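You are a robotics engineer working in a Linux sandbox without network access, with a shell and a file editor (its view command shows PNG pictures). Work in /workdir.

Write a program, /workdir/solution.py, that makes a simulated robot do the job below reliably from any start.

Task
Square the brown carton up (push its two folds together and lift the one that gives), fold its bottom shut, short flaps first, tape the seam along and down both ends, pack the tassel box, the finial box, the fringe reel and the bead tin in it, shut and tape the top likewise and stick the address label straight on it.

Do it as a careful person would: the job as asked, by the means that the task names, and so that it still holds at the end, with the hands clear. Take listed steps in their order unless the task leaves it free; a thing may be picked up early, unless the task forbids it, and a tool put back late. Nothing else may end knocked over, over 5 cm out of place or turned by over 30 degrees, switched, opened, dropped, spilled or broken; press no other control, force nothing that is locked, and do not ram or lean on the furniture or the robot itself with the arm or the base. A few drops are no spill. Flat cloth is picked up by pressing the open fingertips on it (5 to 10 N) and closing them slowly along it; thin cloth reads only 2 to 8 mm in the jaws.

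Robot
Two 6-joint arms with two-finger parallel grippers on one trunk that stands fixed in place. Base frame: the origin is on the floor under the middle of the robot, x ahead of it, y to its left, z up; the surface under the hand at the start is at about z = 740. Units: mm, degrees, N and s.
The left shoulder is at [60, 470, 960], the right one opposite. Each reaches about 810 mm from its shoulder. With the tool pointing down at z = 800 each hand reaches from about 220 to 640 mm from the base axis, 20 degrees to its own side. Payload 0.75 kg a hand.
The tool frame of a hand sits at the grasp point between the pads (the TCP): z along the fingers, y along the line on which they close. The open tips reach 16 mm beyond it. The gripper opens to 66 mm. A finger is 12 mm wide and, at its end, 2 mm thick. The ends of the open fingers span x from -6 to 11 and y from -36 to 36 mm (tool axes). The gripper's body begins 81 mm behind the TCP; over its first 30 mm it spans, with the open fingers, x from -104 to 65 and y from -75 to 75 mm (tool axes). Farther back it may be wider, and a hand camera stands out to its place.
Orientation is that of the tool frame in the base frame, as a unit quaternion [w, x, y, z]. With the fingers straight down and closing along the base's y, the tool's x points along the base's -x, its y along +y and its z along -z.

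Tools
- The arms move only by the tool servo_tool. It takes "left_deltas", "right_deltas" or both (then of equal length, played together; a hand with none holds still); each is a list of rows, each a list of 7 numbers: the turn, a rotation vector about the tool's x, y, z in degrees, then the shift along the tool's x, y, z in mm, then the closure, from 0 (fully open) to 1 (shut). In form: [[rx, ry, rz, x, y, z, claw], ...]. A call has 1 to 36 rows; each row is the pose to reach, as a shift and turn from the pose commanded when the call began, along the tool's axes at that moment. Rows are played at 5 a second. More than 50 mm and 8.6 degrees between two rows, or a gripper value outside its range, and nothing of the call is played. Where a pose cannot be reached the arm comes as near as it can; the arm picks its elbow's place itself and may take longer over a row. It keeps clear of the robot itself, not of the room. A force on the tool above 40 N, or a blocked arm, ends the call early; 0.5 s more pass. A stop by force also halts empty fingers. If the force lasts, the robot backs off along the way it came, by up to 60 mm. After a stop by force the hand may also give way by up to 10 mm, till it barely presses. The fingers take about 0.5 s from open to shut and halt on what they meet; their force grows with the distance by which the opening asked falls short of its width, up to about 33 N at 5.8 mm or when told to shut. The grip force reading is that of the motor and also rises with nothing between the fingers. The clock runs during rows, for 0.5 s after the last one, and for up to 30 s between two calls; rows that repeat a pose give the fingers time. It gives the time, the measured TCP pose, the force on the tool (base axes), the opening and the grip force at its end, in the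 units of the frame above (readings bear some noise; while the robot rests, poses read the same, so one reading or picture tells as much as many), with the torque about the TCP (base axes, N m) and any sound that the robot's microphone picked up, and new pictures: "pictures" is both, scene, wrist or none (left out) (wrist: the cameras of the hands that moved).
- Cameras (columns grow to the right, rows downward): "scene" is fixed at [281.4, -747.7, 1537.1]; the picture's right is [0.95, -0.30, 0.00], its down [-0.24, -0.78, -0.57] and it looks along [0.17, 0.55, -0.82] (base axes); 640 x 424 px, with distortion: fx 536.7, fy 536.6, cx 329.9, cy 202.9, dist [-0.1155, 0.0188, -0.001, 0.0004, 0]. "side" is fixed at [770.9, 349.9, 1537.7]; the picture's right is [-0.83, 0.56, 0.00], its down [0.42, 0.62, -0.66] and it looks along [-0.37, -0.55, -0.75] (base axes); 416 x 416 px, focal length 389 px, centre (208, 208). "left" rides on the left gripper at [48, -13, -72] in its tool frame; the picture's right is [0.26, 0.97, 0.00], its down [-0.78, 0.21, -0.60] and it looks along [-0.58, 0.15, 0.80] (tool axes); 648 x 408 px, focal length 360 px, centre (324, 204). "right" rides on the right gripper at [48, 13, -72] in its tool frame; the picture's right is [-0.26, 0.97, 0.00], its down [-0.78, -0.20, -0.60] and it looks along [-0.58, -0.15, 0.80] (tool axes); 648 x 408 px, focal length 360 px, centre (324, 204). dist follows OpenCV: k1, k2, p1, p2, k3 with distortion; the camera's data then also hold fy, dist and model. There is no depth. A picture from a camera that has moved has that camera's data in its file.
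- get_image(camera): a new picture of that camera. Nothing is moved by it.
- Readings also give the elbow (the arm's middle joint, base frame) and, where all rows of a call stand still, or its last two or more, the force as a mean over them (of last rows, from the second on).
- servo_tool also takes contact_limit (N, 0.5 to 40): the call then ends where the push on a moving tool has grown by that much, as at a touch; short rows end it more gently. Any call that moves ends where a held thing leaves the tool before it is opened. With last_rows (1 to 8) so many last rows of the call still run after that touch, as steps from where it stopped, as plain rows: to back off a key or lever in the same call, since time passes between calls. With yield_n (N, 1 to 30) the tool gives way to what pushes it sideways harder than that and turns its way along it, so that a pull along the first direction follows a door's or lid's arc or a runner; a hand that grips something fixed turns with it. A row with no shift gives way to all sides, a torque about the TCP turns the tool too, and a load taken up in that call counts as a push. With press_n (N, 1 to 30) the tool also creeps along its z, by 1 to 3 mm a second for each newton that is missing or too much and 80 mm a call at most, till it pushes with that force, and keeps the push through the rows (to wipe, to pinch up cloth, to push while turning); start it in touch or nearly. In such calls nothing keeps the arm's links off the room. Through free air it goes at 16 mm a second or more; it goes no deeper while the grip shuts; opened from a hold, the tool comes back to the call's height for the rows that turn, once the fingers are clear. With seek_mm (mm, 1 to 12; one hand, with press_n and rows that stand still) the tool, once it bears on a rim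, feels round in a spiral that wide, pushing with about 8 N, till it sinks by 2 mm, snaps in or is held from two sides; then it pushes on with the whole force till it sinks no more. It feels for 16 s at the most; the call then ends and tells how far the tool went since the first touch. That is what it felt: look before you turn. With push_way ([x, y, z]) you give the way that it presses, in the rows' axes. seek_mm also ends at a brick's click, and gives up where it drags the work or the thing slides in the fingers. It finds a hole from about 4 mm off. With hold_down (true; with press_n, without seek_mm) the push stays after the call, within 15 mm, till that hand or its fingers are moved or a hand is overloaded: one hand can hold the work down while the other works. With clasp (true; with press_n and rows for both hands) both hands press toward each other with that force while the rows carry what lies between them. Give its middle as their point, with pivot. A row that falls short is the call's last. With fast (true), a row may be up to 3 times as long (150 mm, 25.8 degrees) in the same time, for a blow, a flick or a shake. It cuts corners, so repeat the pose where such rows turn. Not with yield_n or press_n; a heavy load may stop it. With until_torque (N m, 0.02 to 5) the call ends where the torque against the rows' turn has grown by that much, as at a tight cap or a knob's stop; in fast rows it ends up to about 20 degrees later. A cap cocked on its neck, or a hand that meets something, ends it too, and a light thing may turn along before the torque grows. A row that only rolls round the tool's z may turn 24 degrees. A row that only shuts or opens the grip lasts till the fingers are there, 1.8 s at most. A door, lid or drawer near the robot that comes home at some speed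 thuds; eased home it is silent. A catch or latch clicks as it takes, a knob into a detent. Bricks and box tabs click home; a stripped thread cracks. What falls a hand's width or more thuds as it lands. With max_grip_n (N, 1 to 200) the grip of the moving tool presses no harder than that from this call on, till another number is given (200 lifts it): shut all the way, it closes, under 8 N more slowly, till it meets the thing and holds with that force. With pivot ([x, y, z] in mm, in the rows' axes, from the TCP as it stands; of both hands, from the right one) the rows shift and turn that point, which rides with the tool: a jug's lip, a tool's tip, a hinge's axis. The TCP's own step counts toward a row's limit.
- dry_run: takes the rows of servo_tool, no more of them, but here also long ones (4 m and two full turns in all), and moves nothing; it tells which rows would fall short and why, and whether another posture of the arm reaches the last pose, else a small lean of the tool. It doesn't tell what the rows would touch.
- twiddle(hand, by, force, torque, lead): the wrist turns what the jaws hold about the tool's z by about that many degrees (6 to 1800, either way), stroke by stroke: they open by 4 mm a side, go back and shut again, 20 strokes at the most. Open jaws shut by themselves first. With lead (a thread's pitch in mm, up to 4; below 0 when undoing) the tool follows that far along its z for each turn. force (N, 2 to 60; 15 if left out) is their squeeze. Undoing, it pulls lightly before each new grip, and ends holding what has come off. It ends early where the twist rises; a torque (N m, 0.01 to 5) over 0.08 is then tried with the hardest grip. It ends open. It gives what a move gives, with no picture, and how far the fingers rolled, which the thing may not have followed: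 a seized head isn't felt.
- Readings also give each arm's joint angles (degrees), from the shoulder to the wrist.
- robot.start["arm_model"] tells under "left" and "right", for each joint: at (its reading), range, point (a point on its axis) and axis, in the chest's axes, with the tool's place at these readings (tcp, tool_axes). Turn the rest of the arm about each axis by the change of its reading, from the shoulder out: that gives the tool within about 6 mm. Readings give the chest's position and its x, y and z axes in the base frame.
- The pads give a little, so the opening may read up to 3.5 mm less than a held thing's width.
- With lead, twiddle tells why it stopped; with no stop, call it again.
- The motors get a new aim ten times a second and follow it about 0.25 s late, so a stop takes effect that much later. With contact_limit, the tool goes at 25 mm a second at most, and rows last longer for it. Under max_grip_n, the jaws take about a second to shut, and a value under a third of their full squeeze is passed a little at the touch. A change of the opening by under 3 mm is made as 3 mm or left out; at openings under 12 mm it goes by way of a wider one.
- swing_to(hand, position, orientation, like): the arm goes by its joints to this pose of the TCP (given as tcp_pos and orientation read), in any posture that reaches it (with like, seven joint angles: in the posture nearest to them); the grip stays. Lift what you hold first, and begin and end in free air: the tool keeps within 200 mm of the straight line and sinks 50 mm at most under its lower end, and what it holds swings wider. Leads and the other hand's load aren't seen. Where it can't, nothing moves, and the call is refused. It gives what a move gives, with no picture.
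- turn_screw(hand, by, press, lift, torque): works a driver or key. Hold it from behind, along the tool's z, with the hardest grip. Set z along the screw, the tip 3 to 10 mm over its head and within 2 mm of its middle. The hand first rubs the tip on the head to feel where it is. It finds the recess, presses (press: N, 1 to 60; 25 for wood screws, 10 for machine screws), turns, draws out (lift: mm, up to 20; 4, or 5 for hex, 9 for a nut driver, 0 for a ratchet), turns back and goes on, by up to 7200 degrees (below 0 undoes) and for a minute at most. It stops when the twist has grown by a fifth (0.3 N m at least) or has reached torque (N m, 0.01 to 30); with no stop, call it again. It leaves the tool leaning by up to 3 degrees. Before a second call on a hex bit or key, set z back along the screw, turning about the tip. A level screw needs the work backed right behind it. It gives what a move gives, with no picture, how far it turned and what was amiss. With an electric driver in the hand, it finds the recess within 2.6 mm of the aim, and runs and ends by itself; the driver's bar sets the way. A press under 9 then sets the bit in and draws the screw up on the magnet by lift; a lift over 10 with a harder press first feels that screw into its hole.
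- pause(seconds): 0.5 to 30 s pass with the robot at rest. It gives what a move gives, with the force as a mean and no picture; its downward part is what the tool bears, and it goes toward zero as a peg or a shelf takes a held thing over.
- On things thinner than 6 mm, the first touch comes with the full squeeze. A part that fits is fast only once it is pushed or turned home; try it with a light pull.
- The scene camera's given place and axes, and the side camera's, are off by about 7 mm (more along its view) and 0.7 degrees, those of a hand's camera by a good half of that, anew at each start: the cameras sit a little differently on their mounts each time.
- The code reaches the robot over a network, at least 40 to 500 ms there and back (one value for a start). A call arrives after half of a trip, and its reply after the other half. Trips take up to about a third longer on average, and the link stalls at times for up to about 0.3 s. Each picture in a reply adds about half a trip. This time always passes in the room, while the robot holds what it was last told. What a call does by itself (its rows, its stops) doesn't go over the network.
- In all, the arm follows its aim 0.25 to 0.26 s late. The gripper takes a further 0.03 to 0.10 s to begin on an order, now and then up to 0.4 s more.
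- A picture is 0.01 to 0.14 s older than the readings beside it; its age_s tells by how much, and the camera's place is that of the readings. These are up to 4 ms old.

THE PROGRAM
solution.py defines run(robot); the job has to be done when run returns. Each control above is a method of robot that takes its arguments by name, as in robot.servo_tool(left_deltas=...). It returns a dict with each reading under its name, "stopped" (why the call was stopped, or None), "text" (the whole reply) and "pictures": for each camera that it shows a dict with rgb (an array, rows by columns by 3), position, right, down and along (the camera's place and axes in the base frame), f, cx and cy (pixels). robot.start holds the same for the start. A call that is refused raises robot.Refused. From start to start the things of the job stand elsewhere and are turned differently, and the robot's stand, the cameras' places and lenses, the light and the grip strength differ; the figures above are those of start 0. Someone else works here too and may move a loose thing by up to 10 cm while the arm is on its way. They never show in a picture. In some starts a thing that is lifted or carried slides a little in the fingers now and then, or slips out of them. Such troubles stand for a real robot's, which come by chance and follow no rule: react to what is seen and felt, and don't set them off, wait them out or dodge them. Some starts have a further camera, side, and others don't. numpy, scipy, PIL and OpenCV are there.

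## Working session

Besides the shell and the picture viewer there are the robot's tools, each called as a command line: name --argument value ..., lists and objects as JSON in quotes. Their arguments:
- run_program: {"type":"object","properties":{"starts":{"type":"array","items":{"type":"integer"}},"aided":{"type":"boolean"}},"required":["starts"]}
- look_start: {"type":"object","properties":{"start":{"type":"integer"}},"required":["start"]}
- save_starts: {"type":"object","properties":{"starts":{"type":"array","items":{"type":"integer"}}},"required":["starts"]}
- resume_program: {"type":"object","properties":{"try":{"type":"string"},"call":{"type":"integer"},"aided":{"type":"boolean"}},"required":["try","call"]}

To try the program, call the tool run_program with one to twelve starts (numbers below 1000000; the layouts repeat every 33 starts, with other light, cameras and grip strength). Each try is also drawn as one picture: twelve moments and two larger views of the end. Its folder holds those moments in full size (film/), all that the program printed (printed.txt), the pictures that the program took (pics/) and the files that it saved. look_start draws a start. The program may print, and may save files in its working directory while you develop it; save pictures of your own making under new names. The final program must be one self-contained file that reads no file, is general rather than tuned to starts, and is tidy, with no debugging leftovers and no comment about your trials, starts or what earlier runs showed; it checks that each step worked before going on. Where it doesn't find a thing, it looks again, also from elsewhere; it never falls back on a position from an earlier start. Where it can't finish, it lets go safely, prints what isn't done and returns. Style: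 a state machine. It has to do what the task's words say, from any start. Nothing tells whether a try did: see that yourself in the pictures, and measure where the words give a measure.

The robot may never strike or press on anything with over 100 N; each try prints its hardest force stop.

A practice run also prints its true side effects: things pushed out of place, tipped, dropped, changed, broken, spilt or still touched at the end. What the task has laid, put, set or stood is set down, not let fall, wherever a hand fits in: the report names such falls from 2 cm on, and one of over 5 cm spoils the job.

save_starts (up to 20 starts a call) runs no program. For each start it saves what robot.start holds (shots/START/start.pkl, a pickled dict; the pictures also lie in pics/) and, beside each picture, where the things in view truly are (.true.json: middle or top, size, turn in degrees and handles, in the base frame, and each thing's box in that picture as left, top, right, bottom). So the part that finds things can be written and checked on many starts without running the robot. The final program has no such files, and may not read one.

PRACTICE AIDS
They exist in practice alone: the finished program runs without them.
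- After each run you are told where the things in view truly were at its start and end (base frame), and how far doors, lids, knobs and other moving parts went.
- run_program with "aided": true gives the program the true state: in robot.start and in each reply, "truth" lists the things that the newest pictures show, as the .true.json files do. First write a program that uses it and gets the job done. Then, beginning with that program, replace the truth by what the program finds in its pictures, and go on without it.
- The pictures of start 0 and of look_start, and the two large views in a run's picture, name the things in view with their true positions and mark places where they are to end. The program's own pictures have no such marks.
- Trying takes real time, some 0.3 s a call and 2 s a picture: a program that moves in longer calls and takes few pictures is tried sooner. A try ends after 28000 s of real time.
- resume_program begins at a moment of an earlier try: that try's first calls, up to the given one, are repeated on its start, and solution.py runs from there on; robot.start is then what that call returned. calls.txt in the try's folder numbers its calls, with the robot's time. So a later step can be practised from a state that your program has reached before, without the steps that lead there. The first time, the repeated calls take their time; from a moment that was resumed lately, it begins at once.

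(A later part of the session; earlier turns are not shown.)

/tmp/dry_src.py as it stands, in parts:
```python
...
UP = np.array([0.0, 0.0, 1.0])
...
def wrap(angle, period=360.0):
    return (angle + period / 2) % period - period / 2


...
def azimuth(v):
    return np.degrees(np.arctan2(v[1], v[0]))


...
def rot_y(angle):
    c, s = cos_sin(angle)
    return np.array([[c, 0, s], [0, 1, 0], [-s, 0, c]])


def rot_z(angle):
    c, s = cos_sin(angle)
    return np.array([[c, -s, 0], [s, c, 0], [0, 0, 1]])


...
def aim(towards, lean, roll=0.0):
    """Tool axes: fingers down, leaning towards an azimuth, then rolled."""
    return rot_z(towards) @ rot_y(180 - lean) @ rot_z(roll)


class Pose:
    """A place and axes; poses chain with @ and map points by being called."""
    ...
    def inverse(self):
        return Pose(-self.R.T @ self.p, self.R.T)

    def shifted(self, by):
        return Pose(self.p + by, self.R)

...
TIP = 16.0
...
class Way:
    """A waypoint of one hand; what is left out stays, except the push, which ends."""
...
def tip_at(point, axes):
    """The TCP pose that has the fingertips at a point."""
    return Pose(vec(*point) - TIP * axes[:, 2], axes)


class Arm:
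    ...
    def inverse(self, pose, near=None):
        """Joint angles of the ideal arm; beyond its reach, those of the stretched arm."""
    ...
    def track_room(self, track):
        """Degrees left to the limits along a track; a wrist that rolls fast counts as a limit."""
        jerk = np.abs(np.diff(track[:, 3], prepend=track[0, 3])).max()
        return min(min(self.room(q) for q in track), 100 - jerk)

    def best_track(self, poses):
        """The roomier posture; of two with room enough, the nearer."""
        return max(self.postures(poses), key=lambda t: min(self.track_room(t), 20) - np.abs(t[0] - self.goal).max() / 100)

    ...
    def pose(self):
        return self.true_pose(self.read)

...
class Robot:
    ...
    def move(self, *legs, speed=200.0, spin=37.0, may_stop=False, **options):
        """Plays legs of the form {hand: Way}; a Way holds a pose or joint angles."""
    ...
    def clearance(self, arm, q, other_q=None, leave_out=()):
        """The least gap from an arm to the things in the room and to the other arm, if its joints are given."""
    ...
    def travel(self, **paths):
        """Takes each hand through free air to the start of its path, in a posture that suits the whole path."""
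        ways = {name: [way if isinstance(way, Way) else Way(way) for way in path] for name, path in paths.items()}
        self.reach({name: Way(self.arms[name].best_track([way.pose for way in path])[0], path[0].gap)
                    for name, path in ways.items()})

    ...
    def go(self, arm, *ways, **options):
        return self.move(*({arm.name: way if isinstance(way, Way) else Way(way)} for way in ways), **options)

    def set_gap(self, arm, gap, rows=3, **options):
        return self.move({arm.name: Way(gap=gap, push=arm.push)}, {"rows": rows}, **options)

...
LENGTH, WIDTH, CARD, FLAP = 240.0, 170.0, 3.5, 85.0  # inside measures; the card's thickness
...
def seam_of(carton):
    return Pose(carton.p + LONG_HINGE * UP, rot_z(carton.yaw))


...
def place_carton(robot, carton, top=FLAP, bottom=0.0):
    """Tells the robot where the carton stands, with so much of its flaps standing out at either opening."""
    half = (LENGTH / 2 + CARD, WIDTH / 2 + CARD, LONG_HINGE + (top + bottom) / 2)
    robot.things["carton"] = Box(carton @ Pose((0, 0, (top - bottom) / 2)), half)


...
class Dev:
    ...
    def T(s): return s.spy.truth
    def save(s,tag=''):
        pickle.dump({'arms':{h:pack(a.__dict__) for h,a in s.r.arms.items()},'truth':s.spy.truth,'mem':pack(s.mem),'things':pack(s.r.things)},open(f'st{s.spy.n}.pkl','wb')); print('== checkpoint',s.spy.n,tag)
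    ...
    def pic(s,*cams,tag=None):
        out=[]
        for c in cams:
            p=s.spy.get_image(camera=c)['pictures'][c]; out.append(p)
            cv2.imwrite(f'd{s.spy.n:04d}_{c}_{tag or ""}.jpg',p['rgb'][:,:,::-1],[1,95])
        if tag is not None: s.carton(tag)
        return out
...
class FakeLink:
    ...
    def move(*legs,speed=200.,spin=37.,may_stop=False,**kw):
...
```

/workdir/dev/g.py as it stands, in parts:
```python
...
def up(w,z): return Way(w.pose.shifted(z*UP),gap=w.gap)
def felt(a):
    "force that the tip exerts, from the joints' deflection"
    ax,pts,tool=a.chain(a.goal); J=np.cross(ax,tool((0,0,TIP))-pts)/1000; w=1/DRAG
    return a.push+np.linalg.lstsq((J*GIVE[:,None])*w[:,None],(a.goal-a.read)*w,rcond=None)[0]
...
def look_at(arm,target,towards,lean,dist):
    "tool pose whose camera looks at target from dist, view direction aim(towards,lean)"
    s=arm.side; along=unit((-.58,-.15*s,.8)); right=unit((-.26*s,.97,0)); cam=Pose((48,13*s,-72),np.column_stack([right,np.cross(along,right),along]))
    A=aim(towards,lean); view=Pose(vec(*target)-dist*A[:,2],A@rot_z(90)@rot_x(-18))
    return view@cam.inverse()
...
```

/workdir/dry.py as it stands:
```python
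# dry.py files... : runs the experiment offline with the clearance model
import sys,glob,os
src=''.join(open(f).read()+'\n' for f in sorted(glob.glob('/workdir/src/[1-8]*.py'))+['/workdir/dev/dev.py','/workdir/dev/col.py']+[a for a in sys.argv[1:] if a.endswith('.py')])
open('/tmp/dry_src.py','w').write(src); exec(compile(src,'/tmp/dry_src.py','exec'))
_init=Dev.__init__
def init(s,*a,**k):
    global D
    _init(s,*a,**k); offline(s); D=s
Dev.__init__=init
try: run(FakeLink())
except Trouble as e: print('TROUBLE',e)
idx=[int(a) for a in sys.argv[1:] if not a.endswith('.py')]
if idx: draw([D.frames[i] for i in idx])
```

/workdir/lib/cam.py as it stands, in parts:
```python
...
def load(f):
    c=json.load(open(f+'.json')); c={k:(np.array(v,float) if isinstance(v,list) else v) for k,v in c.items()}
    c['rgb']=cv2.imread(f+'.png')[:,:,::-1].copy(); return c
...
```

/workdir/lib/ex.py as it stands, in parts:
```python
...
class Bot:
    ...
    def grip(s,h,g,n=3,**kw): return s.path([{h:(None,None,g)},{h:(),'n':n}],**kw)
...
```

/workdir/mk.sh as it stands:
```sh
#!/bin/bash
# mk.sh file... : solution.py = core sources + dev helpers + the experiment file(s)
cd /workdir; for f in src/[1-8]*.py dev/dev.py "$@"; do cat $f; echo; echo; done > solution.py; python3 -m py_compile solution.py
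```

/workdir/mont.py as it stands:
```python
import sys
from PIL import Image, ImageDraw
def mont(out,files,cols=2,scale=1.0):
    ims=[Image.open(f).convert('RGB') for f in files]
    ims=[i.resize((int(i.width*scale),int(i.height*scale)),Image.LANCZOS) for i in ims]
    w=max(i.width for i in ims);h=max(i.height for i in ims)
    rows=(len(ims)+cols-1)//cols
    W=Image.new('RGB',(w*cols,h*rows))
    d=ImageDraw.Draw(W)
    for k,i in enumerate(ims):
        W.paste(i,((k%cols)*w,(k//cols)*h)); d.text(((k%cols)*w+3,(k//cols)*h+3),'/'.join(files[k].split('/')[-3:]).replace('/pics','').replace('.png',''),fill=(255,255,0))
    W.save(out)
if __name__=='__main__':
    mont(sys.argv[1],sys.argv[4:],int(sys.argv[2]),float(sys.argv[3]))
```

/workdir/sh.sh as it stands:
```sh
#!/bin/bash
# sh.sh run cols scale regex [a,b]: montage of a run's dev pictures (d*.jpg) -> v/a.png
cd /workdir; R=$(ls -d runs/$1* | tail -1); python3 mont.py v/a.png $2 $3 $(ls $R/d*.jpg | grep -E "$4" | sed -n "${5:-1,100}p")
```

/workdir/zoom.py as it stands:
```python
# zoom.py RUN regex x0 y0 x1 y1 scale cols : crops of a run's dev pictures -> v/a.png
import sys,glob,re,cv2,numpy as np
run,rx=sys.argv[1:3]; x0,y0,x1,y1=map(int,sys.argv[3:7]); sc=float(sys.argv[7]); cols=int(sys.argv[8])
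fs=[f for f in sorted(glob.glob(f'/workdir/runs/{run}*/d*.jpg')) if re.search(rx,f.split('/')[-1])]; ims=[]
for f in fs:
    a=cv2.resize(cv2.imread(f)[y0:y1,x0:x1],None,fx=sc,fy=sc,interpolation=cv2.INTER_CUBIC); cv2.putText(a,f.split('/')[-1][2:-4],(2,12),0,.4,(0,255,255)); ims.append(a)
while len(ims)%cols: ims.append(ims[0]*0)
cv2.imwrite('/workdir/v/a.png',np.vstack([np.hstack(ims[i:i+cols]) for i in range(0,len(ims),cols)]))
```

resume_program --try "051_start18" --call 359 --aided true

```text
start 18: the program ran to its end; ended at 809 s after 34 calls; force stops 0; side effects: order label is still touched; order front top is still touched; picture: runs/052_start18/film.png
truly, at the start (base frame, mm): brown carton middle [435.0, -115.0, 742.0], turned -90.0 degrees; tassel box middle [305.0, 103.0, 755.0], turned 164.0 degrees; brown carton inside top [390.0, -115.0, 828.0], turned -90.0 degrees; finial box middle [437.0, 223.0, 757.0], turned -154.0 degrees; fringe reel middle [431.0, 52.0, 759.0], turned 13.0 degrees; bead tin middle [343.0, 252.0, 757.0], turned -142.0 degrees; address label middle [540.0, 130.0, 815.0], turned -90.0 degrees; brown carton front bottom flap middle [341.0, -115.0, 742.0], turned to 0.0 degrees (shut 90.0, open 0.0); brown carton left wall middle [435.0, -80.0, 749.0], turned to 2.0 degrees (shut 90.0, open 0.0); brown carton left bottom flap middle [345.0, -80.0, 749.0], turned to 0.0 degrees (shut 90.0, open 0.0); brown carton back wall middle [435.0, -285.0, 752.0], turned to 178.0 degrees (shut 90.0, open 0.0); brown carton back bottom flap middle [341.0, -285.0, 752.0], turned to 0.0 degrees (shut 90.0, open 0.0); brown carton left top flap middle [525.0, -80.0, 749.0], turned to 0.0 degrees (shut 90.0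, open 0.0); brown carton front top flap middle [529.0, -115.0, 742.0], turned to 0.0 degrees (shut 90.0, open 0.0); brown carton back top flap middle [529.0, -285.0, 752.0], turned to 0.0 degrees (shut 90.0, open 0.0); label feeder middle [566.0, 130.0, 777.0], turned -90.0 degrees
truly, at the end (base frame, mm): brown carton middle [467.0, -77.0, 792.0], turned -47.0 degrees; address label middle [419.0, -101.0, 853.0], turned -139.0 degrees; brown carton left top flap middle [350.0, -78.0, 839.0], turned to 90.0 degrees (shut 90.0, open 0.0); brown carton front top flap middle [436.0, -106.0, 843.0], turned to 90.3 degrees (shut 90.0, open 0.0); brown carton left wall middle [321.0, -46.0, 792.0], turned to 90.1 degrees (shut 90.0, open 0.0); brown carton back top flap middle [371.0, -165.0, 843.0], turned to 90.2 degrees (shut 90.0, open 0.0); brown carton back wall middle [339.0, -194.0, 792.0], turned to 89.9 degrees (shut 90.0, open 0.0); red tape gun middle [463.0, -533.0, 769.0], turned 5.0 degrees; label feeder middle [566.0, 130.0, 777.0], turned -90.0 degrees; leaflet middle [794.0, -200.0, 873.0], turned -90.0 degrees
truly, parts that move: brown carton front bottom flap turns from 90 (shut) to 0 (open) degrees: 0 at the start, 0 to 90.1 on the way, 90 at the end; brown carton left wall turns from 90 (shut) to 0 (open) degrees: 2 at the start, 2 to 90.1 on the way, 90.1 at the end; brown carton left bottom flap turns from 90 (shut) to 0 (open) degrees: 0 at the start, 0 to 0 on the way, 0 at the end; brown carton back wall turns from 90 (shut) to 0 (open) degrees: 178 at the start, 89.9 to 178 on the way, 89.9 at the end; brown carton back bottom flap turns from 90 (shut) to 0 (open) degrees: 0 at the start, 0 to 90.1 on the way, 90 at the end; brown carton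 left top flap turns from 90 (shut) to 0 (open) degrees: 0 at the start, 0 to 167.7 on the way, 90 at the end; brown carton front top flap turns from 90 (shut) to 0 (open) degrees: 0 at the start, 0 to 90.3 on the way, 90.3 at the end; brown carton back top flap turns from 90 (shut) to 0 (open) degrees: 0 at the start, -1.1 to 90.3 on the way, 90.2 at the end
.   43.  101.   21.  -43. -103.]]
0 -90 23 [16, 41, 19, -38] [[ 56.  47. 103.  67. -62.  61.]
 [ 62.  43. 101.  21. -43.  77.]]
-20 90 25 [14, 46, 19, -38] [[ 47.  43. 115.  33. -59. -98.]
 [ 52.  44. 101. -22. -44. -74.]]
-20 -90 25 [14, 46, 19, -38] [[ 47.  43. 115.  33. -59.  82.]
 [ 52.  44. 101. -22. -44. 106.]]
-40 90 21 [10, 58, 15, -39] [[ 35.  44. 118.  -4. -62. -82.]
 [ 44.  49.  90. -57. -54. -49.]]
-40 -90 21 [10, 58, 15, -39] [[ 35.  44. 118.  -4. -62.  98.]
 [ 44.  49.  90. -57. -54. 131.]]
[368] at {'centre': [540.0, 130.0, 815.0], 'size': [76.0, 114.0, 0.0], 'yaw': -90.0, 'tilt': 0, 'foot_top_z': [815.0, 816.0]} hand says [539.8 129.7 816.5] -89.9 gap 26.2 F [-6.1  6.6  5.3]
== checkpoint 368 
[371] shut {'centre': [541.0, 130.0, 819.0], 'size': [76.0, 114.0, 0.0], 'yaw': -90.0, 'tilt': 0, 'foot_top_z': [815.0, 822.0]} hand says [540.2 127.8 820. ] -90.1 gap 0.0 F [-7.4  4.6  5.9]
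[373] 20 {'centre': [517.0, 133.0, 829.0], 'size': [76.0, 114.0, 0.0], 'yaw': -90.0, 'tilt': 29, 'foot_top_z': [812.0, 847.0]} hand says [520.9 131.3 817.7] -89.9 gap 0.0 F [ 5.1 -5.5 -6.1]
[375] 60 {'centre': [486.0, 132.0, 819.0], 'size': [76.0, 114.0, 0.0], 'yaw': -90.0, 'tilt': 1, 'foot_top_z': [814.0, 823.0]} hand says [484.9 130.3 820.7] -90.2 gap 0.0 F [ 5.  -6.  -8.9]
[378] 100 {'centre': [465.0, 134.0, 833.0], 'size': [76.0, 114.0, 0.0], 'yaw': -90.0, 'tilt': 21, 'foot_top_z': [815.0, 851.0]} hand says [466.9 131.9 847.7] -89.7 gap 0.0 F [ 3.9 -6.1 -8.2]
[382] up {'centre': [451.0, 133.0, 902.0], 'size': [76.0, 114.0, 0.0], 'yaw': -90.0, 'tilt': 27, 'foot_top_z': [879.0, 925.0]} hand says [456.7 132.3 923.5] -89.5 gap 0.0 F [ 3.8 -7.3 -5.9]
== checkpoint 382 
[386] over {'centre': [414.0, -97.0, 885.0], 'size': [76.0, 114.0, 0.0], 'yaw': -139.0, 'tilt': 27, 'foot_top_z': [862.0, 908.0]} hand says [417.7 -99.1 906.1] -138.7 gap 0.0 F [-6.7  7.   3.3]
== checkpoint 386 
[388] 30 {'centre': [417.0, -98.0, 862.0], 'size': [76.0, 114.0, 0.0], 'yaw': -139.0, 'tilt': 20, 'foot_top_z': [844.0, 879.0]} hand says [416.9 -99.7 877.3] -139.1 gap 0.0 F [-4.1  7.5  4.7]
[390] 15 {'centre': [418.0, -99.0, 855.0], 'size': [76.0, 114.0, 0.0], 'yaw': -139.0, 'tilt': 11, 'foot_top_z': [844.0, 865.0]} hand says [416.9 -99.6 862.5] -139.1 gap 0.0 F [-5.1  6.9  6.2]
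[393] 5 {'centre': [419.0, -101.0, 853.0], 'size': [76.0, 114.0, 0.0], 'yaw': -139.0, 'tilt': 10, 'foot_top_z': [844.0, 862.0]} hand says [ 419.1 -100.7  860.7] -139.0 gap 0.0 F [-6.4  8.3  9.8]
== checkpoint 393
```

```bash
cd /workdir; rm -f v/a.png; ./sh.sh 052 4 0.75 .
```

```text
(no output)
```

View /workdir/v/a.png

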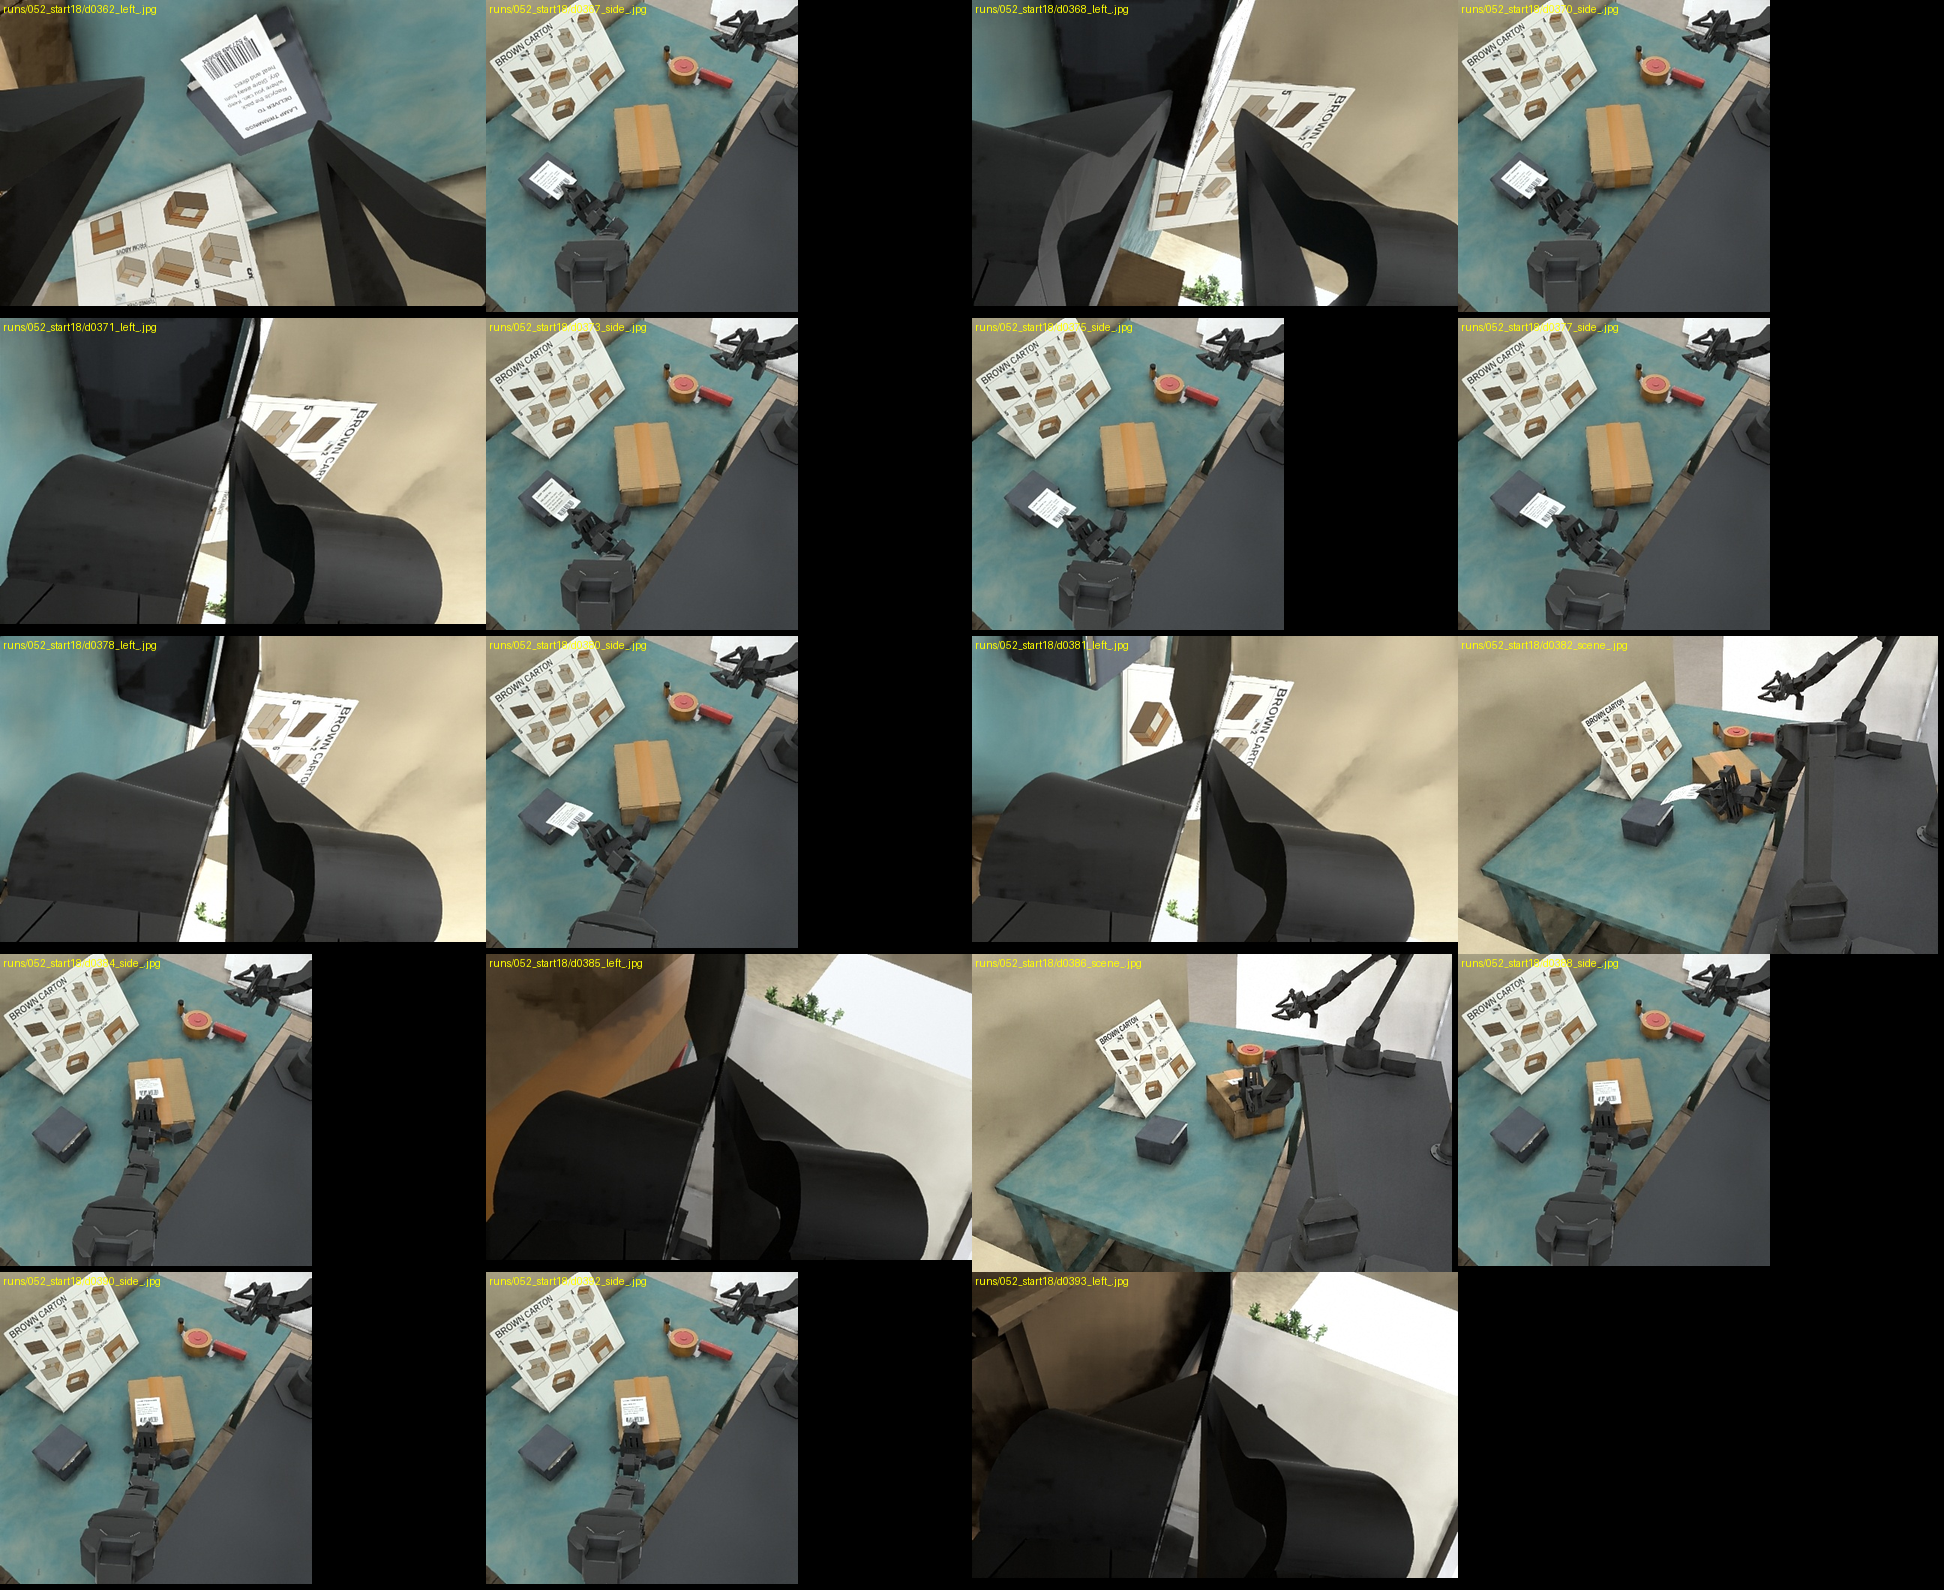

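```bash
cd /workdir
cat > src/70_label.py <<'E'
# ---------------------------------------------------------------- the label
# The label's frame: origin amid it, x along it from the end that stands out over the feeder, z up.

LABEL = (114.0, 76.0)
LABEL_HEIGHT = 815.0
LABEL_HOLD = 14.0  # how far the fingertips reach onto the free end
LABEL_PITCH = 12.0
LABEL_SPOT = Pose((8, -41, CARD / 2), rot_z(180))  # in the seam's frame: on the far long flap, along the seam


def label_grip(robot, label, spot):
    """The left hand's pose in the label's frame: one finger over its free end and one under it."""
    def worth(grip):
        path = [label, label @ Pose((-55, 0, 8)), label @ Pose((-80, 0, 110)), spot.shifted(90 * UP)]
        track = arm.best_track([place @ grip for place in path])
        free = min(robot.clearance(arm, q, leave_out=("table", "feeder")) for q in track)
        return min(arm.track_room(track), free, 15) - abs(azimuth(grip.R[:, 2])) / 20

    arm = robot.left
    return max((tip_at((LABEL_HOLD - LABEL[0] / 2, 0, 0), rot_y(LABEL_PITCH) @ aim(skew, 90, roll))
                for skew, roll in product(range(-50, 31, 10), (90, -90))), key=worth)


def take_label(robot, label, grip):
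    def way(back, up, gap=None):
        return Way(label @ Pose((-back, 0, up)) @ grip, gap)

    arm = robot.left
    robot.travel(left=[way(35, 0, 26), way(0, 0), way(80, 110)])
    robot.go(arm, way(0, 0), speed=40)
    robot.set_gap(arm, 0, rows=4)
    robot.go(arm, way(55, 8), way(75, 35), speed=40)
    robot.go(arm, way(80, 110), speed=90)


def rub_way(spot, along, height, push=0.0):
    return Way(spot @ tip_at((along, 0, height + 3), aim(180, 30)), gap=40, push=-push * UP)


def stick_label(robot, spot, grip, say):
    """Lays the label down; the right hand pins its far end while the left one slips out, then rubs it on."""
    def way(back, up, gap=None):
        return Way(spot @ Pose((-back, 0, up)) @ grip, gap)

    left, right = robot.left, robot.right
    robot.travel(right=[rub_way(spot, 90, 90), rub_way(spot, -50, 0)])
    robot.go(left, way(0, 90), speed=100)
    robot.go(left, way(-2, 50), way(0, 22), speed=40); say('laid')
    robot.go(right, rub_way(spot, 42, 25), speed=100)
    robot.move({"right": rub_way(spot, 42, 0)}, {"right": rub_way(spot, 42, 0, 7), "rows": 3}, speed=30); say('pinned')
    robot.move({"left": way(0, 28, 14), "rows": 3}); say('opened')
    robot.go(left, way(30, 28), way(60, 45), speed=30); say('out')
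    robot.go(left, way(110, 110), speed=100)
    robot.go(right, rub_way(spot, -50, 0, 7), speed=40); say('rubbed')
    robot.go(right, rub_way(spot, -50, 0), rub_way(spot, -40, 70), speed=80); say('off')
E
cat > dev/e3.py <<'E'
def lab(d,tag,cams=('side',)):
    if hasattr(d,'dry'): return
    d.pic(*cams); t=d.T['address label']; L=d.r.left; G=d.mem['spot'].inverse()
    print(f'[{d.spy.n}]',tag,G(t['centre']),wrap(t['yaw']+90-d.mem['spot'].yaw),t['tilt'],t['foot_top_z'],[k for k in t if k not in('name','box','centre','yaw','tilt','foot_top_z','size')],'R',G(d.r.right.pose((0,0,TIP))),felt(d.r.right))
def run(robot):
    d=Dev(robot,state=(51,359)); r=d.r; L,R=r.left,r.right; E=d.mem['K']=Pose((403,-135.5,792),rot_z(132.5)); S=seam_of(E); place_carton(r,E,0); R.carry={}
    Lb=Pose((540,130,815),rot_z(0)); spot=d.mem['spot']=S@LABEL_SPOT
    g=label_grip(r,Lb,spot); print(azimuth(g.R[:,2]),g.R[:,1])
    take_label(r,Lb,g); stick_label(r,spot,g,lambda t:lab(d,t))
    r.set_gap(R,66,1); r.travel(right=[look_at(R,spot.p,90,35,220)]); lab(d,'end',('right','side')); d.save()
E
python3 dry.py dev/g.py dev/e3.py;  ./mk.sh dev/g.py dev/e3.py
```

```text
-30.551170232109143 [0.2 0.  1. ]
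~360 rows 6 room {'l': 33, 'l5': 10} 
~361 rows 3 room {'l': 36, 'l5': 3} 
~362 rows 10 room {'l': 28, 'l5': 19} 
~363 rows 5 room {'l': 27, 'l5': 60} 
~364 rows 5 room {'l': 27, 'l5': 60} 
~365 rows 12 room {'l': 27, 'l5': 61} 
~366 rows 5 room {'l': 40, 'l5': 53} 
~368 rows 40 room {'r': 27, 'r5': 24} 
~369 rows 10 room {'l': 35, 'l5': 39} 
~370 rows 10 room {'l': 26, 'l5': 40} l.cam/fw:11@9
~371 rows 5 room {'r': 29, 'r5': 80} 
~372 rows 8 room {'r': 27, 'r5': 77} r.tip/ft:0@4
~373 rows 3 room {'l': 26, 'l5': 45} l.cam/fw:11@0
~374 rows 11 room {'l': 28, 'l5': 46} 
~375 rows 5 room {'l': 39, 'l5': 47} 
~376 rows 12 room {'r': 27, 'r5': 70} r.tip/ft:0@9
~377 rows 6 room {'r': 30, 'r5': 70} r.tip/ft:0@0
~378 rows 2 room {'r': 34, 'r5': 79} 
~379 rows 6 room {'r': 38, 'r5': 66} 
```

resume_program --try "051_start18" --call 359 --aided true

```text
start 18: the program ran to its end; ended at 826 s after 28 calls; force stops 0; side effects: none; picture: runs/053_start18/film.png
truly, at the start (base frame, mm): brown carton middle [435.0, -115.0, 742.0], turned -90.0 degrees; tassel box middle [305.0, 103.0, 755.0], turned 164.0 degrees; brown carton inside top [390.0, -115.0, 828.0], turned -90.0 degrees; finial box middle [437.0, 223.0, 757.0], turned -154.0 degrees; fringe reel middle [431.0, 52.0, 759.0], turned 13.0 degrees; bead tin middle [343.0, 252.0, 757.0], turned -142.0 degrees; address label middle [540.0, 130.0, 815.0], turned -90.0 degrees; brown carton front bottom flap middle [341.0, -115.0, 742.0], turned to 0.0 degrees (shut 90.0, open 0.0); brown carton left wall middle [435.0, -80.0, 749.0], turned to 2.0 degrees (shut 90.0, open 0.0); brown carton left bottom flap middle [345.0, -80.0, 749.0], turned to 0.0 degrees (shut 90.0, open 0.0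); brown carton back wall middle [435.0, -285.0, 752.0], turned to 178.0 degrees (shut 90.0, open 0.0); brown carton back bottom flap middle [341.0, -285.0, 752.0], turned to 0.0 degrees (shut 90.0, open 0.0); brown carton left top flap middle [525.0, -80.0, 749.0], turned to 0.0 degrees (shut 90.0, open 0.0); brown carton front top flap middle [529.0, -115.0, 742.0], turned to 0.0 degrees (shut 90.0, open 0.0); brown carton back top flap middle [529.0, -285.0, 752.0], turned to 0.0 degrees (shut 90.0, open 0.0); label feeder middle [566.0, 130.0, 777.0], turned -90.0 degrees
truly, at the end (base frame, mm): brown carton middle [413.0, -16.0, 792.0], turned -45.0 degrees; address label middle [373.0, -43.0, 845.0], turned -135.0 degrees; brown carton left top flap middle [296.0, -23.0, 839.0], turned to 90.0 degrees (shut 90.0, open 0.0); brown carton right top flap middle [408.0, -133.0, 839.0], turned to 90.0 degrees (shut 90.0, open 0.0); brown carton front top flap middle [383.0, -47.0, 843.0], turned to 90.3 degrees (shut 90.0, open 0.0); brown carton back top flap middle [321.0, -109.0, 843.0], turned to 90.2 degrees (shut 90.0, open 0.0); brown carton left wall middle [265.0, 8.0, 792.0], turned to 90.0 degrees (shut 90.0, open 0.0); brown carton right wall middle [438.0, -164.0, 792.0], turned to 90.0 degrees (shut 90.0, open 0.0); brown carton back wall middle [291.0, -140.0, 792.0], turned to 90.0 degrees (shut 90.0, open 0.0); label feeder middle [566.0, 130.0, 777.0], turned -90.0 degrees; leaflet middle [794.0, -200.0, 873.0], turned -90.0 degrees; red tape gun middle [463.0, -533.0, 769.0], turned 5.0 degrees
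truly, parts that move: brown carton front bottom flap turns from 90 (shut) to 0 (open) degrees: 0 at the start, 0 to 0 on the way, 0 at the end; brown carton left wall turns from 90 (shut) to 0 (open) degrees: 2 at the start, 2 to 90.1 on the way, 90 at the end; brown carton left bottom flap turns from 90 (shut) to 0 (open) degrees: 0 at the start, 0 to 0 on the way, 0 at the end; brown carton back wall turns from 90 (shut) to 0 (open) degrees: 178 at the start, 89.9 to 178 on the way, 90 at the end; brown carton back bottom flap turns from 90 (shut) to 0 (open) degrees: 0 at the start, 0 to 0 on the way, 0 at the end; brown carton left top flap turns from 90 (shut) to 0 (open) degrees: 0 at the start, 0 to 90 on the way, 90 at the end; brown carton front top flap turns from 90 (shut) to 0 (open) degrees: 0 at the start, 0 to 90.3 on the way, 90.3 at the end; brown carton back top flap turns from 90 (shut) to 0 (open) degrees: 0 at the start, 0 to 90.3 on the way, 90.2 at the end
-30.551170232109143 [0.2 0.  1. ]
[371] laid [ 1.  -2.  12.2] 0.5 14 [844.0, 869.0] [] R [90.9  0.7 93.4] [ 0.8  1.2 -0.9]
[374] pinned [ 1.  -2.  12.2] 0.5 23 [844.0, 869.0] [] R [42.5  1.5  5.9] [  0.2   0.9 -10.9]
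[376] opened [ 1.  -2.  12.2] -0.5 15 [844.0, 869.0] [] R [42.8  1.4  5.7] [  0.2   1.1 -10.1]
[378] out [-1.2 -1.4  0.2] -0.5 1 [844.0, 846.0] [] R [42.8  1.4  5.7] [  0.2   1.1 -10.1]
[381] rubbed [-79.1  -0.6   0.2] 2.5 0 [844.0, 845.0] [] R [-34.6   4.1   5.5] [ -3.2  10.2 -15.7]
[383] off [-80.5  -0.6   0.2] 2.5 0 [844.0, 845.0] [] R [-42.1   0.5  67.9] [ 1.  -1.1  1.9]
[387] end [-80.5  -0.6   0.2] 2.5 0 [844.0, 845.0] [] R [ 39.5 -34.5 108.6] [ 1.9  0.9 -3.4]
== checkpoint 387
```

```bash
cd /workdir; rm -f v/a.png; python3 zoom.py 053 side 150 110 300 270 2.5 4; cp v/a.png v/b.png; python3 mont.py v/a.png 1 1 v/b.png runs/053*/d*right*
```

```text
(no output)
```

View /workdir/v/a.png

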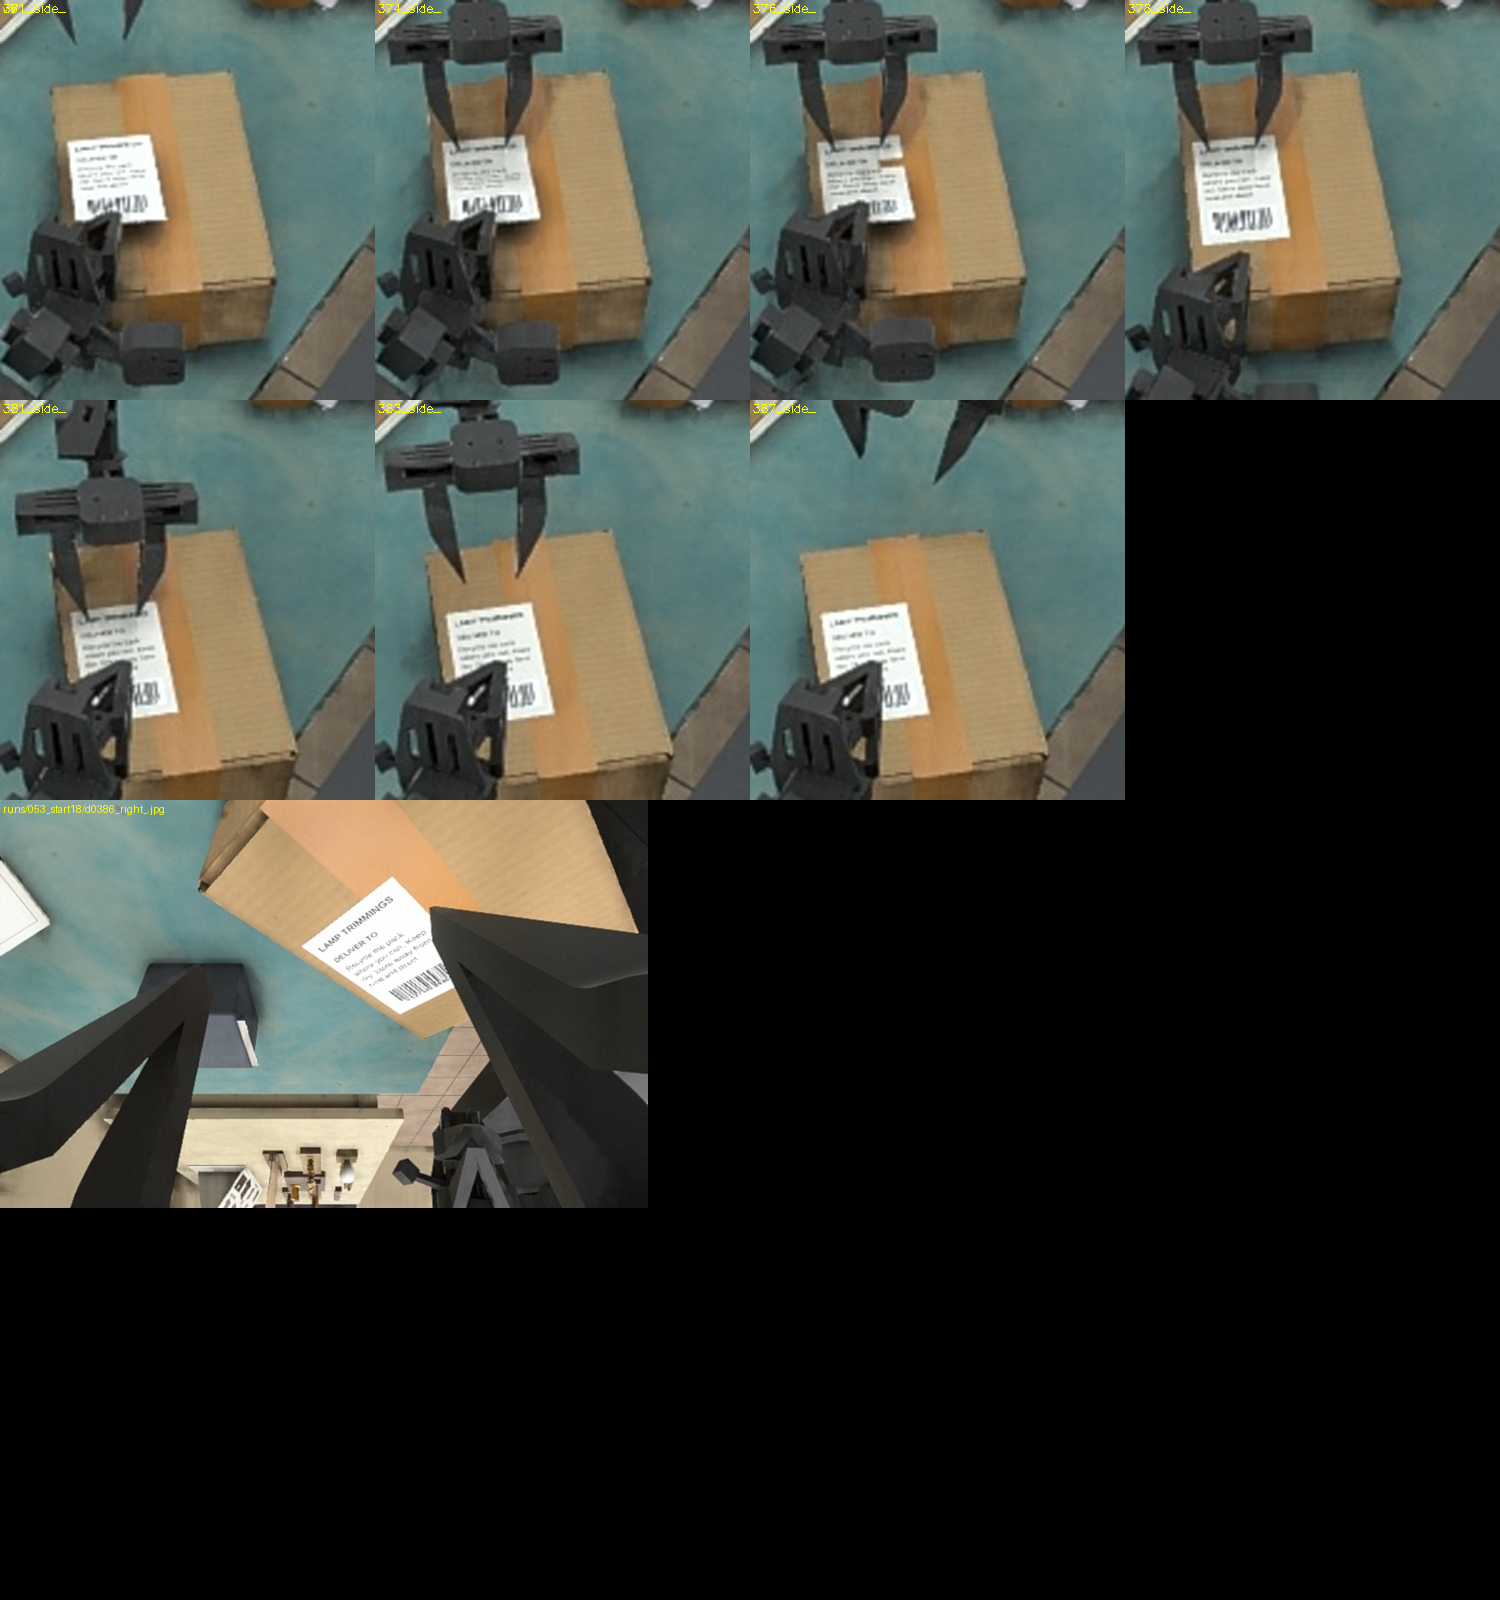

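```bash
cd /workdir
python3 - <<'E'
import pickle,json,numpy as np,glob
for s in range(23):
    st=pickle.load(open(f'shots/{s}/start.pkl','rb')); p=st['pictures']
    T={}
    for f in glob.glob(f'shots/{s}/pics/*.true.json'):
        for t in json.load(open(f))['things']: T[t['name']]=t
    print(s,st['left_tcp_pos'],st['right_tcp_pos'],st['chest position'] if 'chest position' in st else '',[(round(p[c]['f']),p[c]['cx'],p[c]['rgb'].shape[:2],p[c].get('dist')) for c in('left','right')],T['brown carton']['centre'],T['brown carton']['yaw'],T.get('brown carton left wall',{}).get('now'))
print(st.keys()); print(p['left'].keys())
C=pickle.load(open('runs/006_start18/cal.pkl','rb')); print(type(C),len(C)); 
E
cat /tmp/c2.py | head -30; tail -25 runs/015*/solution.py; tail -22 runs/006_start18/solution.py
```

```text
0 [349.9, 41.3, 976.0] [349.9, -228.5, 1043.6] [0.0, 0.0, 960.0] [(360, 324.0, (408, 648), None), (360, 324.0, (408, 648), None)] [435.0, -215.0, 742.0] -90.0 2.0
1 [314.3, 163.1, 1071.3] [321.9, -145.0, 1009.8] [-0.2, -0.3, 959.9] [(360, 324.0, (408, 648), None), (360, 324.0, (408, 648), None)] [485.0, -115.0, 742.0] -90.0 2.0
import sys; sys.path.insert(0,'/workdir/lib')
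from cal0 import *
np.set_printoptions(precision=2,suppress=True,linewidth=200)
data=pickle.load(open('/tmp/c1.pkl','rb'))
def torques(h,j):
    s=SG[h]; p,R,E,W=fk(h,j,True); A=rz(s*j[0]); B=A@ry(j[1]+j[2]); C=B@rz(s*j[3])
    ax=[V(0,0,s),A[:,1],A[:,1],s*B[:,2],C[:,1],s*R[:,2]]; pt=[SH[h],SH[h],E,W,W,W]
    ms=[(1,.8,SH[h]+.65*(E-SH[h])),(2,.32,E+.35*(W-E)),(3,.4,E+.85*(W-E)),(4,.11,W+R[:,2]*45),(5,.55,W+R@V(-12,0,105))]
    return V(*[sum(m*9.81e-3*np.cross(c-pt[i],V(0,0,-1))@ax[i] for k,m,c in ms if k>=i) for i in range(6)])
G0=V(132,136,120,-290,3,-50)
def tcam(h,d,x,tq,mode):
    j,p,R,c=d[:4]
    dj=x[:6]+x[12:18]*tq+x[18:24]*np.tanh(tq/.05)+x[24:30]*j/100
    p0,R0=fk(h,j); p1,R1=fk(h,j+dj); pt=p+p1-p0; Rt=R1@R0.T@R
    c=camat(c,p,R,pt,Rt); c=camat(c,c['position'],Rt,c['position']+Rt@x[6:9],Rt@rv(x[9:12])); c['f']=c['f']*(1+x[30]/100); return c
for (run,h),D in data.items():
  good=[d for d in D if abs(d[9][:3]).max()<30]; TQ=[torques(h,d[0]) for d in D]
  ch=np.array([np.abs(l[3]['rgb'][...,0].astype(int)-l[3]['rgb'][...,2]) for l in D]); mask=cv2.dilate((np.percentile(ch,75,axis=0)<16).astype(np.uint8),np.ones((5,5)))
  P,N,K=model(G0); P=P+D[0][10]
  obs=[(d[4]&(abs(d[9][:3]).max()<30),d[5],d[6]) for d in D]
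  x=np.zeros(31)
  for mode,sig in (('off',[3]*6+[4]*3+[.5]*3+[1e-3]*19),('off',[3]*6+[4]*3+[.5]*3+[1e-3]*19),('flex',[3]*6+[4]*3+[.5]*3+[1]*6+[1e-3]*13),('back',[3]*6+[4]*3+[.5]*3+[1]*12+[1e-3]*7),('all',[3]*6+[4]*3+[.5]*3+[1]*19)):
    sig=V(*sig)
    def f(x): return np.concatenate([np.sum((proj(tcam(h,d,x,tq,mode),P[o[0]])-o[1][o[0]])*o[2][o[0]],1) for d,tq,o in zip(D,TQ,obs)]+[x/sig])
    r=least_squares(f,x,loss='soft_l1',f_scale=1.,x_scale=sig,max_nfev=15); x=r.x
    obs=[search(tcam(h,d,x,tq,mode),P,N,K,7,mask) for d,tq in zip(D,TQ)]
    e=r.fun[:-31]; print(run,h,mode,'med',np.median(abs(e)).round(2),'p90',np.percentile(abs(e),90).round(2),'off',x[:6],'cam',x[6:12],*([] if mode=='off' else ['flex',x[12:18]]),*([] if mode in('off','flex') else ['back',x[18:24]]),*([] if mode!='all' else ['gain',x[24:]]))
        o=' '.join(''.join(w[0] for w in n[13:].replace(' flap','').split())+f"={t['now']:.0f}" for n,t in sorted(T.items()) if 'now' in t and n in fr and n.startswith('brown'))
        print(f'[{s.spy.n}] {tag} F',*((c.get('centre'),c.get('yaw'),c.get('tilt')) if 'brown carton' in fr else '?'),'in',i.get('top'),i.get('yaw'),o); s.spy.fresh=set()
def pack(x):
    if isinstance(x,dict): return {k:pack(v) for k,v in x.items()}
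    if isinstance(x,(list,tuple)): return type(x)(pack(v) for v in x)
    if type(x).__module__==Pose.__module__ and hasattr(x,'__dict__') and not callable(getattr(x,'__func__',None)): return {'__cls':type(x).__name__,'d':pack(x.__dict__)}
    return x
def unpack(x):
    if isinstance(x,dict):
        if '__cls' in x:
            o=globals()[x['__cls']].__new__(globals()[x['__cls']]); o.__dict__.update(unpack(x['d'])); return o
        return {k:unpack(v) for k,v in x.items()}
    if isinstance(x,(list,tuple)): return type(x)(unpack(v) for v in x)
    return x


def run(robot):
    d=Dev(robot,state=(14,99)); r=d.r; L,R=r.left,r.right
    r.go(R,Way(R.aimed.shifted(vec(0,15,-18)),push=(0,0,-10))); d.show(['right']); d.pic('side',tag='135')
    for i in range(4):
        r.go(R,Way(R.aimed.shifted(vec(0,-20,14)))); d.show(['right']); d.pic('side',tag='back')
    r.go(R,R.aimed.shifted(vec(0,-40,50)),speed=75); d.pic('side',tag='off'); d.save()
    d.spy.pause(seconds=20); d.pic('side',tag='later')


    c=V(*b.truth['brown carton']['centre'])+V(0,-85,0)
    log=[]
    for h,o in (('right','left'),('left','right')):
        b.swing(o,SH[o]+V(260,SG[o]*-60,60),aim(0,0,0)); b.grip(h,1)
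        s=SG[h]; cp=V(48,13*s,-72); al=unit(V(-.58,-.15*s,.8)); rt=unit(V(-.26*s,.97,0)); C=np.c_[rt,np.cross(al,rt),al]
        poses=[]
        while len(poses)<22:
            pc=V(rng.uniform(200,560),rng.uniform(-600,0) if h=='right' else rng.uniform(-100,300),rng.uniform(940,1130))
            tg=c+V(rng.normal()*30,rng.normal()*30+(60 if h=='left' else 0),0)
            Rc=zy(tg-pc,rng.normal(size=3))@rx(-6); R=Rc@C.T; p=pc-R@cp
            j=ik(h,p,R)
            if margin(j)<8 or abs(j[3])>110 or j[4]<15 or abs(j[5])>150 or p[2]<880 or p[0]>570 or p[0]<260 or R[2,2]>0.1: continue
            poses.append((p,R,j))
        cur=j6(b.last,h)
        while poses:
            k=int(np.argmin([np.abs(q[2]-cur).max() for q in poses])); p,R,cur=poses.pop(k)
            if b.swing(h,p,R) is None: continue
            r=b.path([{h:(),'n':2}],pictures='wrist')
            log.append((h,j6(b.last,h),b.pos(h),b.rot(h),b.cmd[h][:2],r['pictures'][h],b.F(h),b.last[h+'_moment']))
        b.swing(h,SH[h]+V(260,SG[h]*-60,60),aim(0,0,0))
    b.pic('scene','side')
    pickle.dump((log,b.pics,b.truth),open('cal.pkl','wb'))Traceback (most recent call last):
  File "<stdin>", line 7, in <module>
KeyError: 'brown carton'
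```

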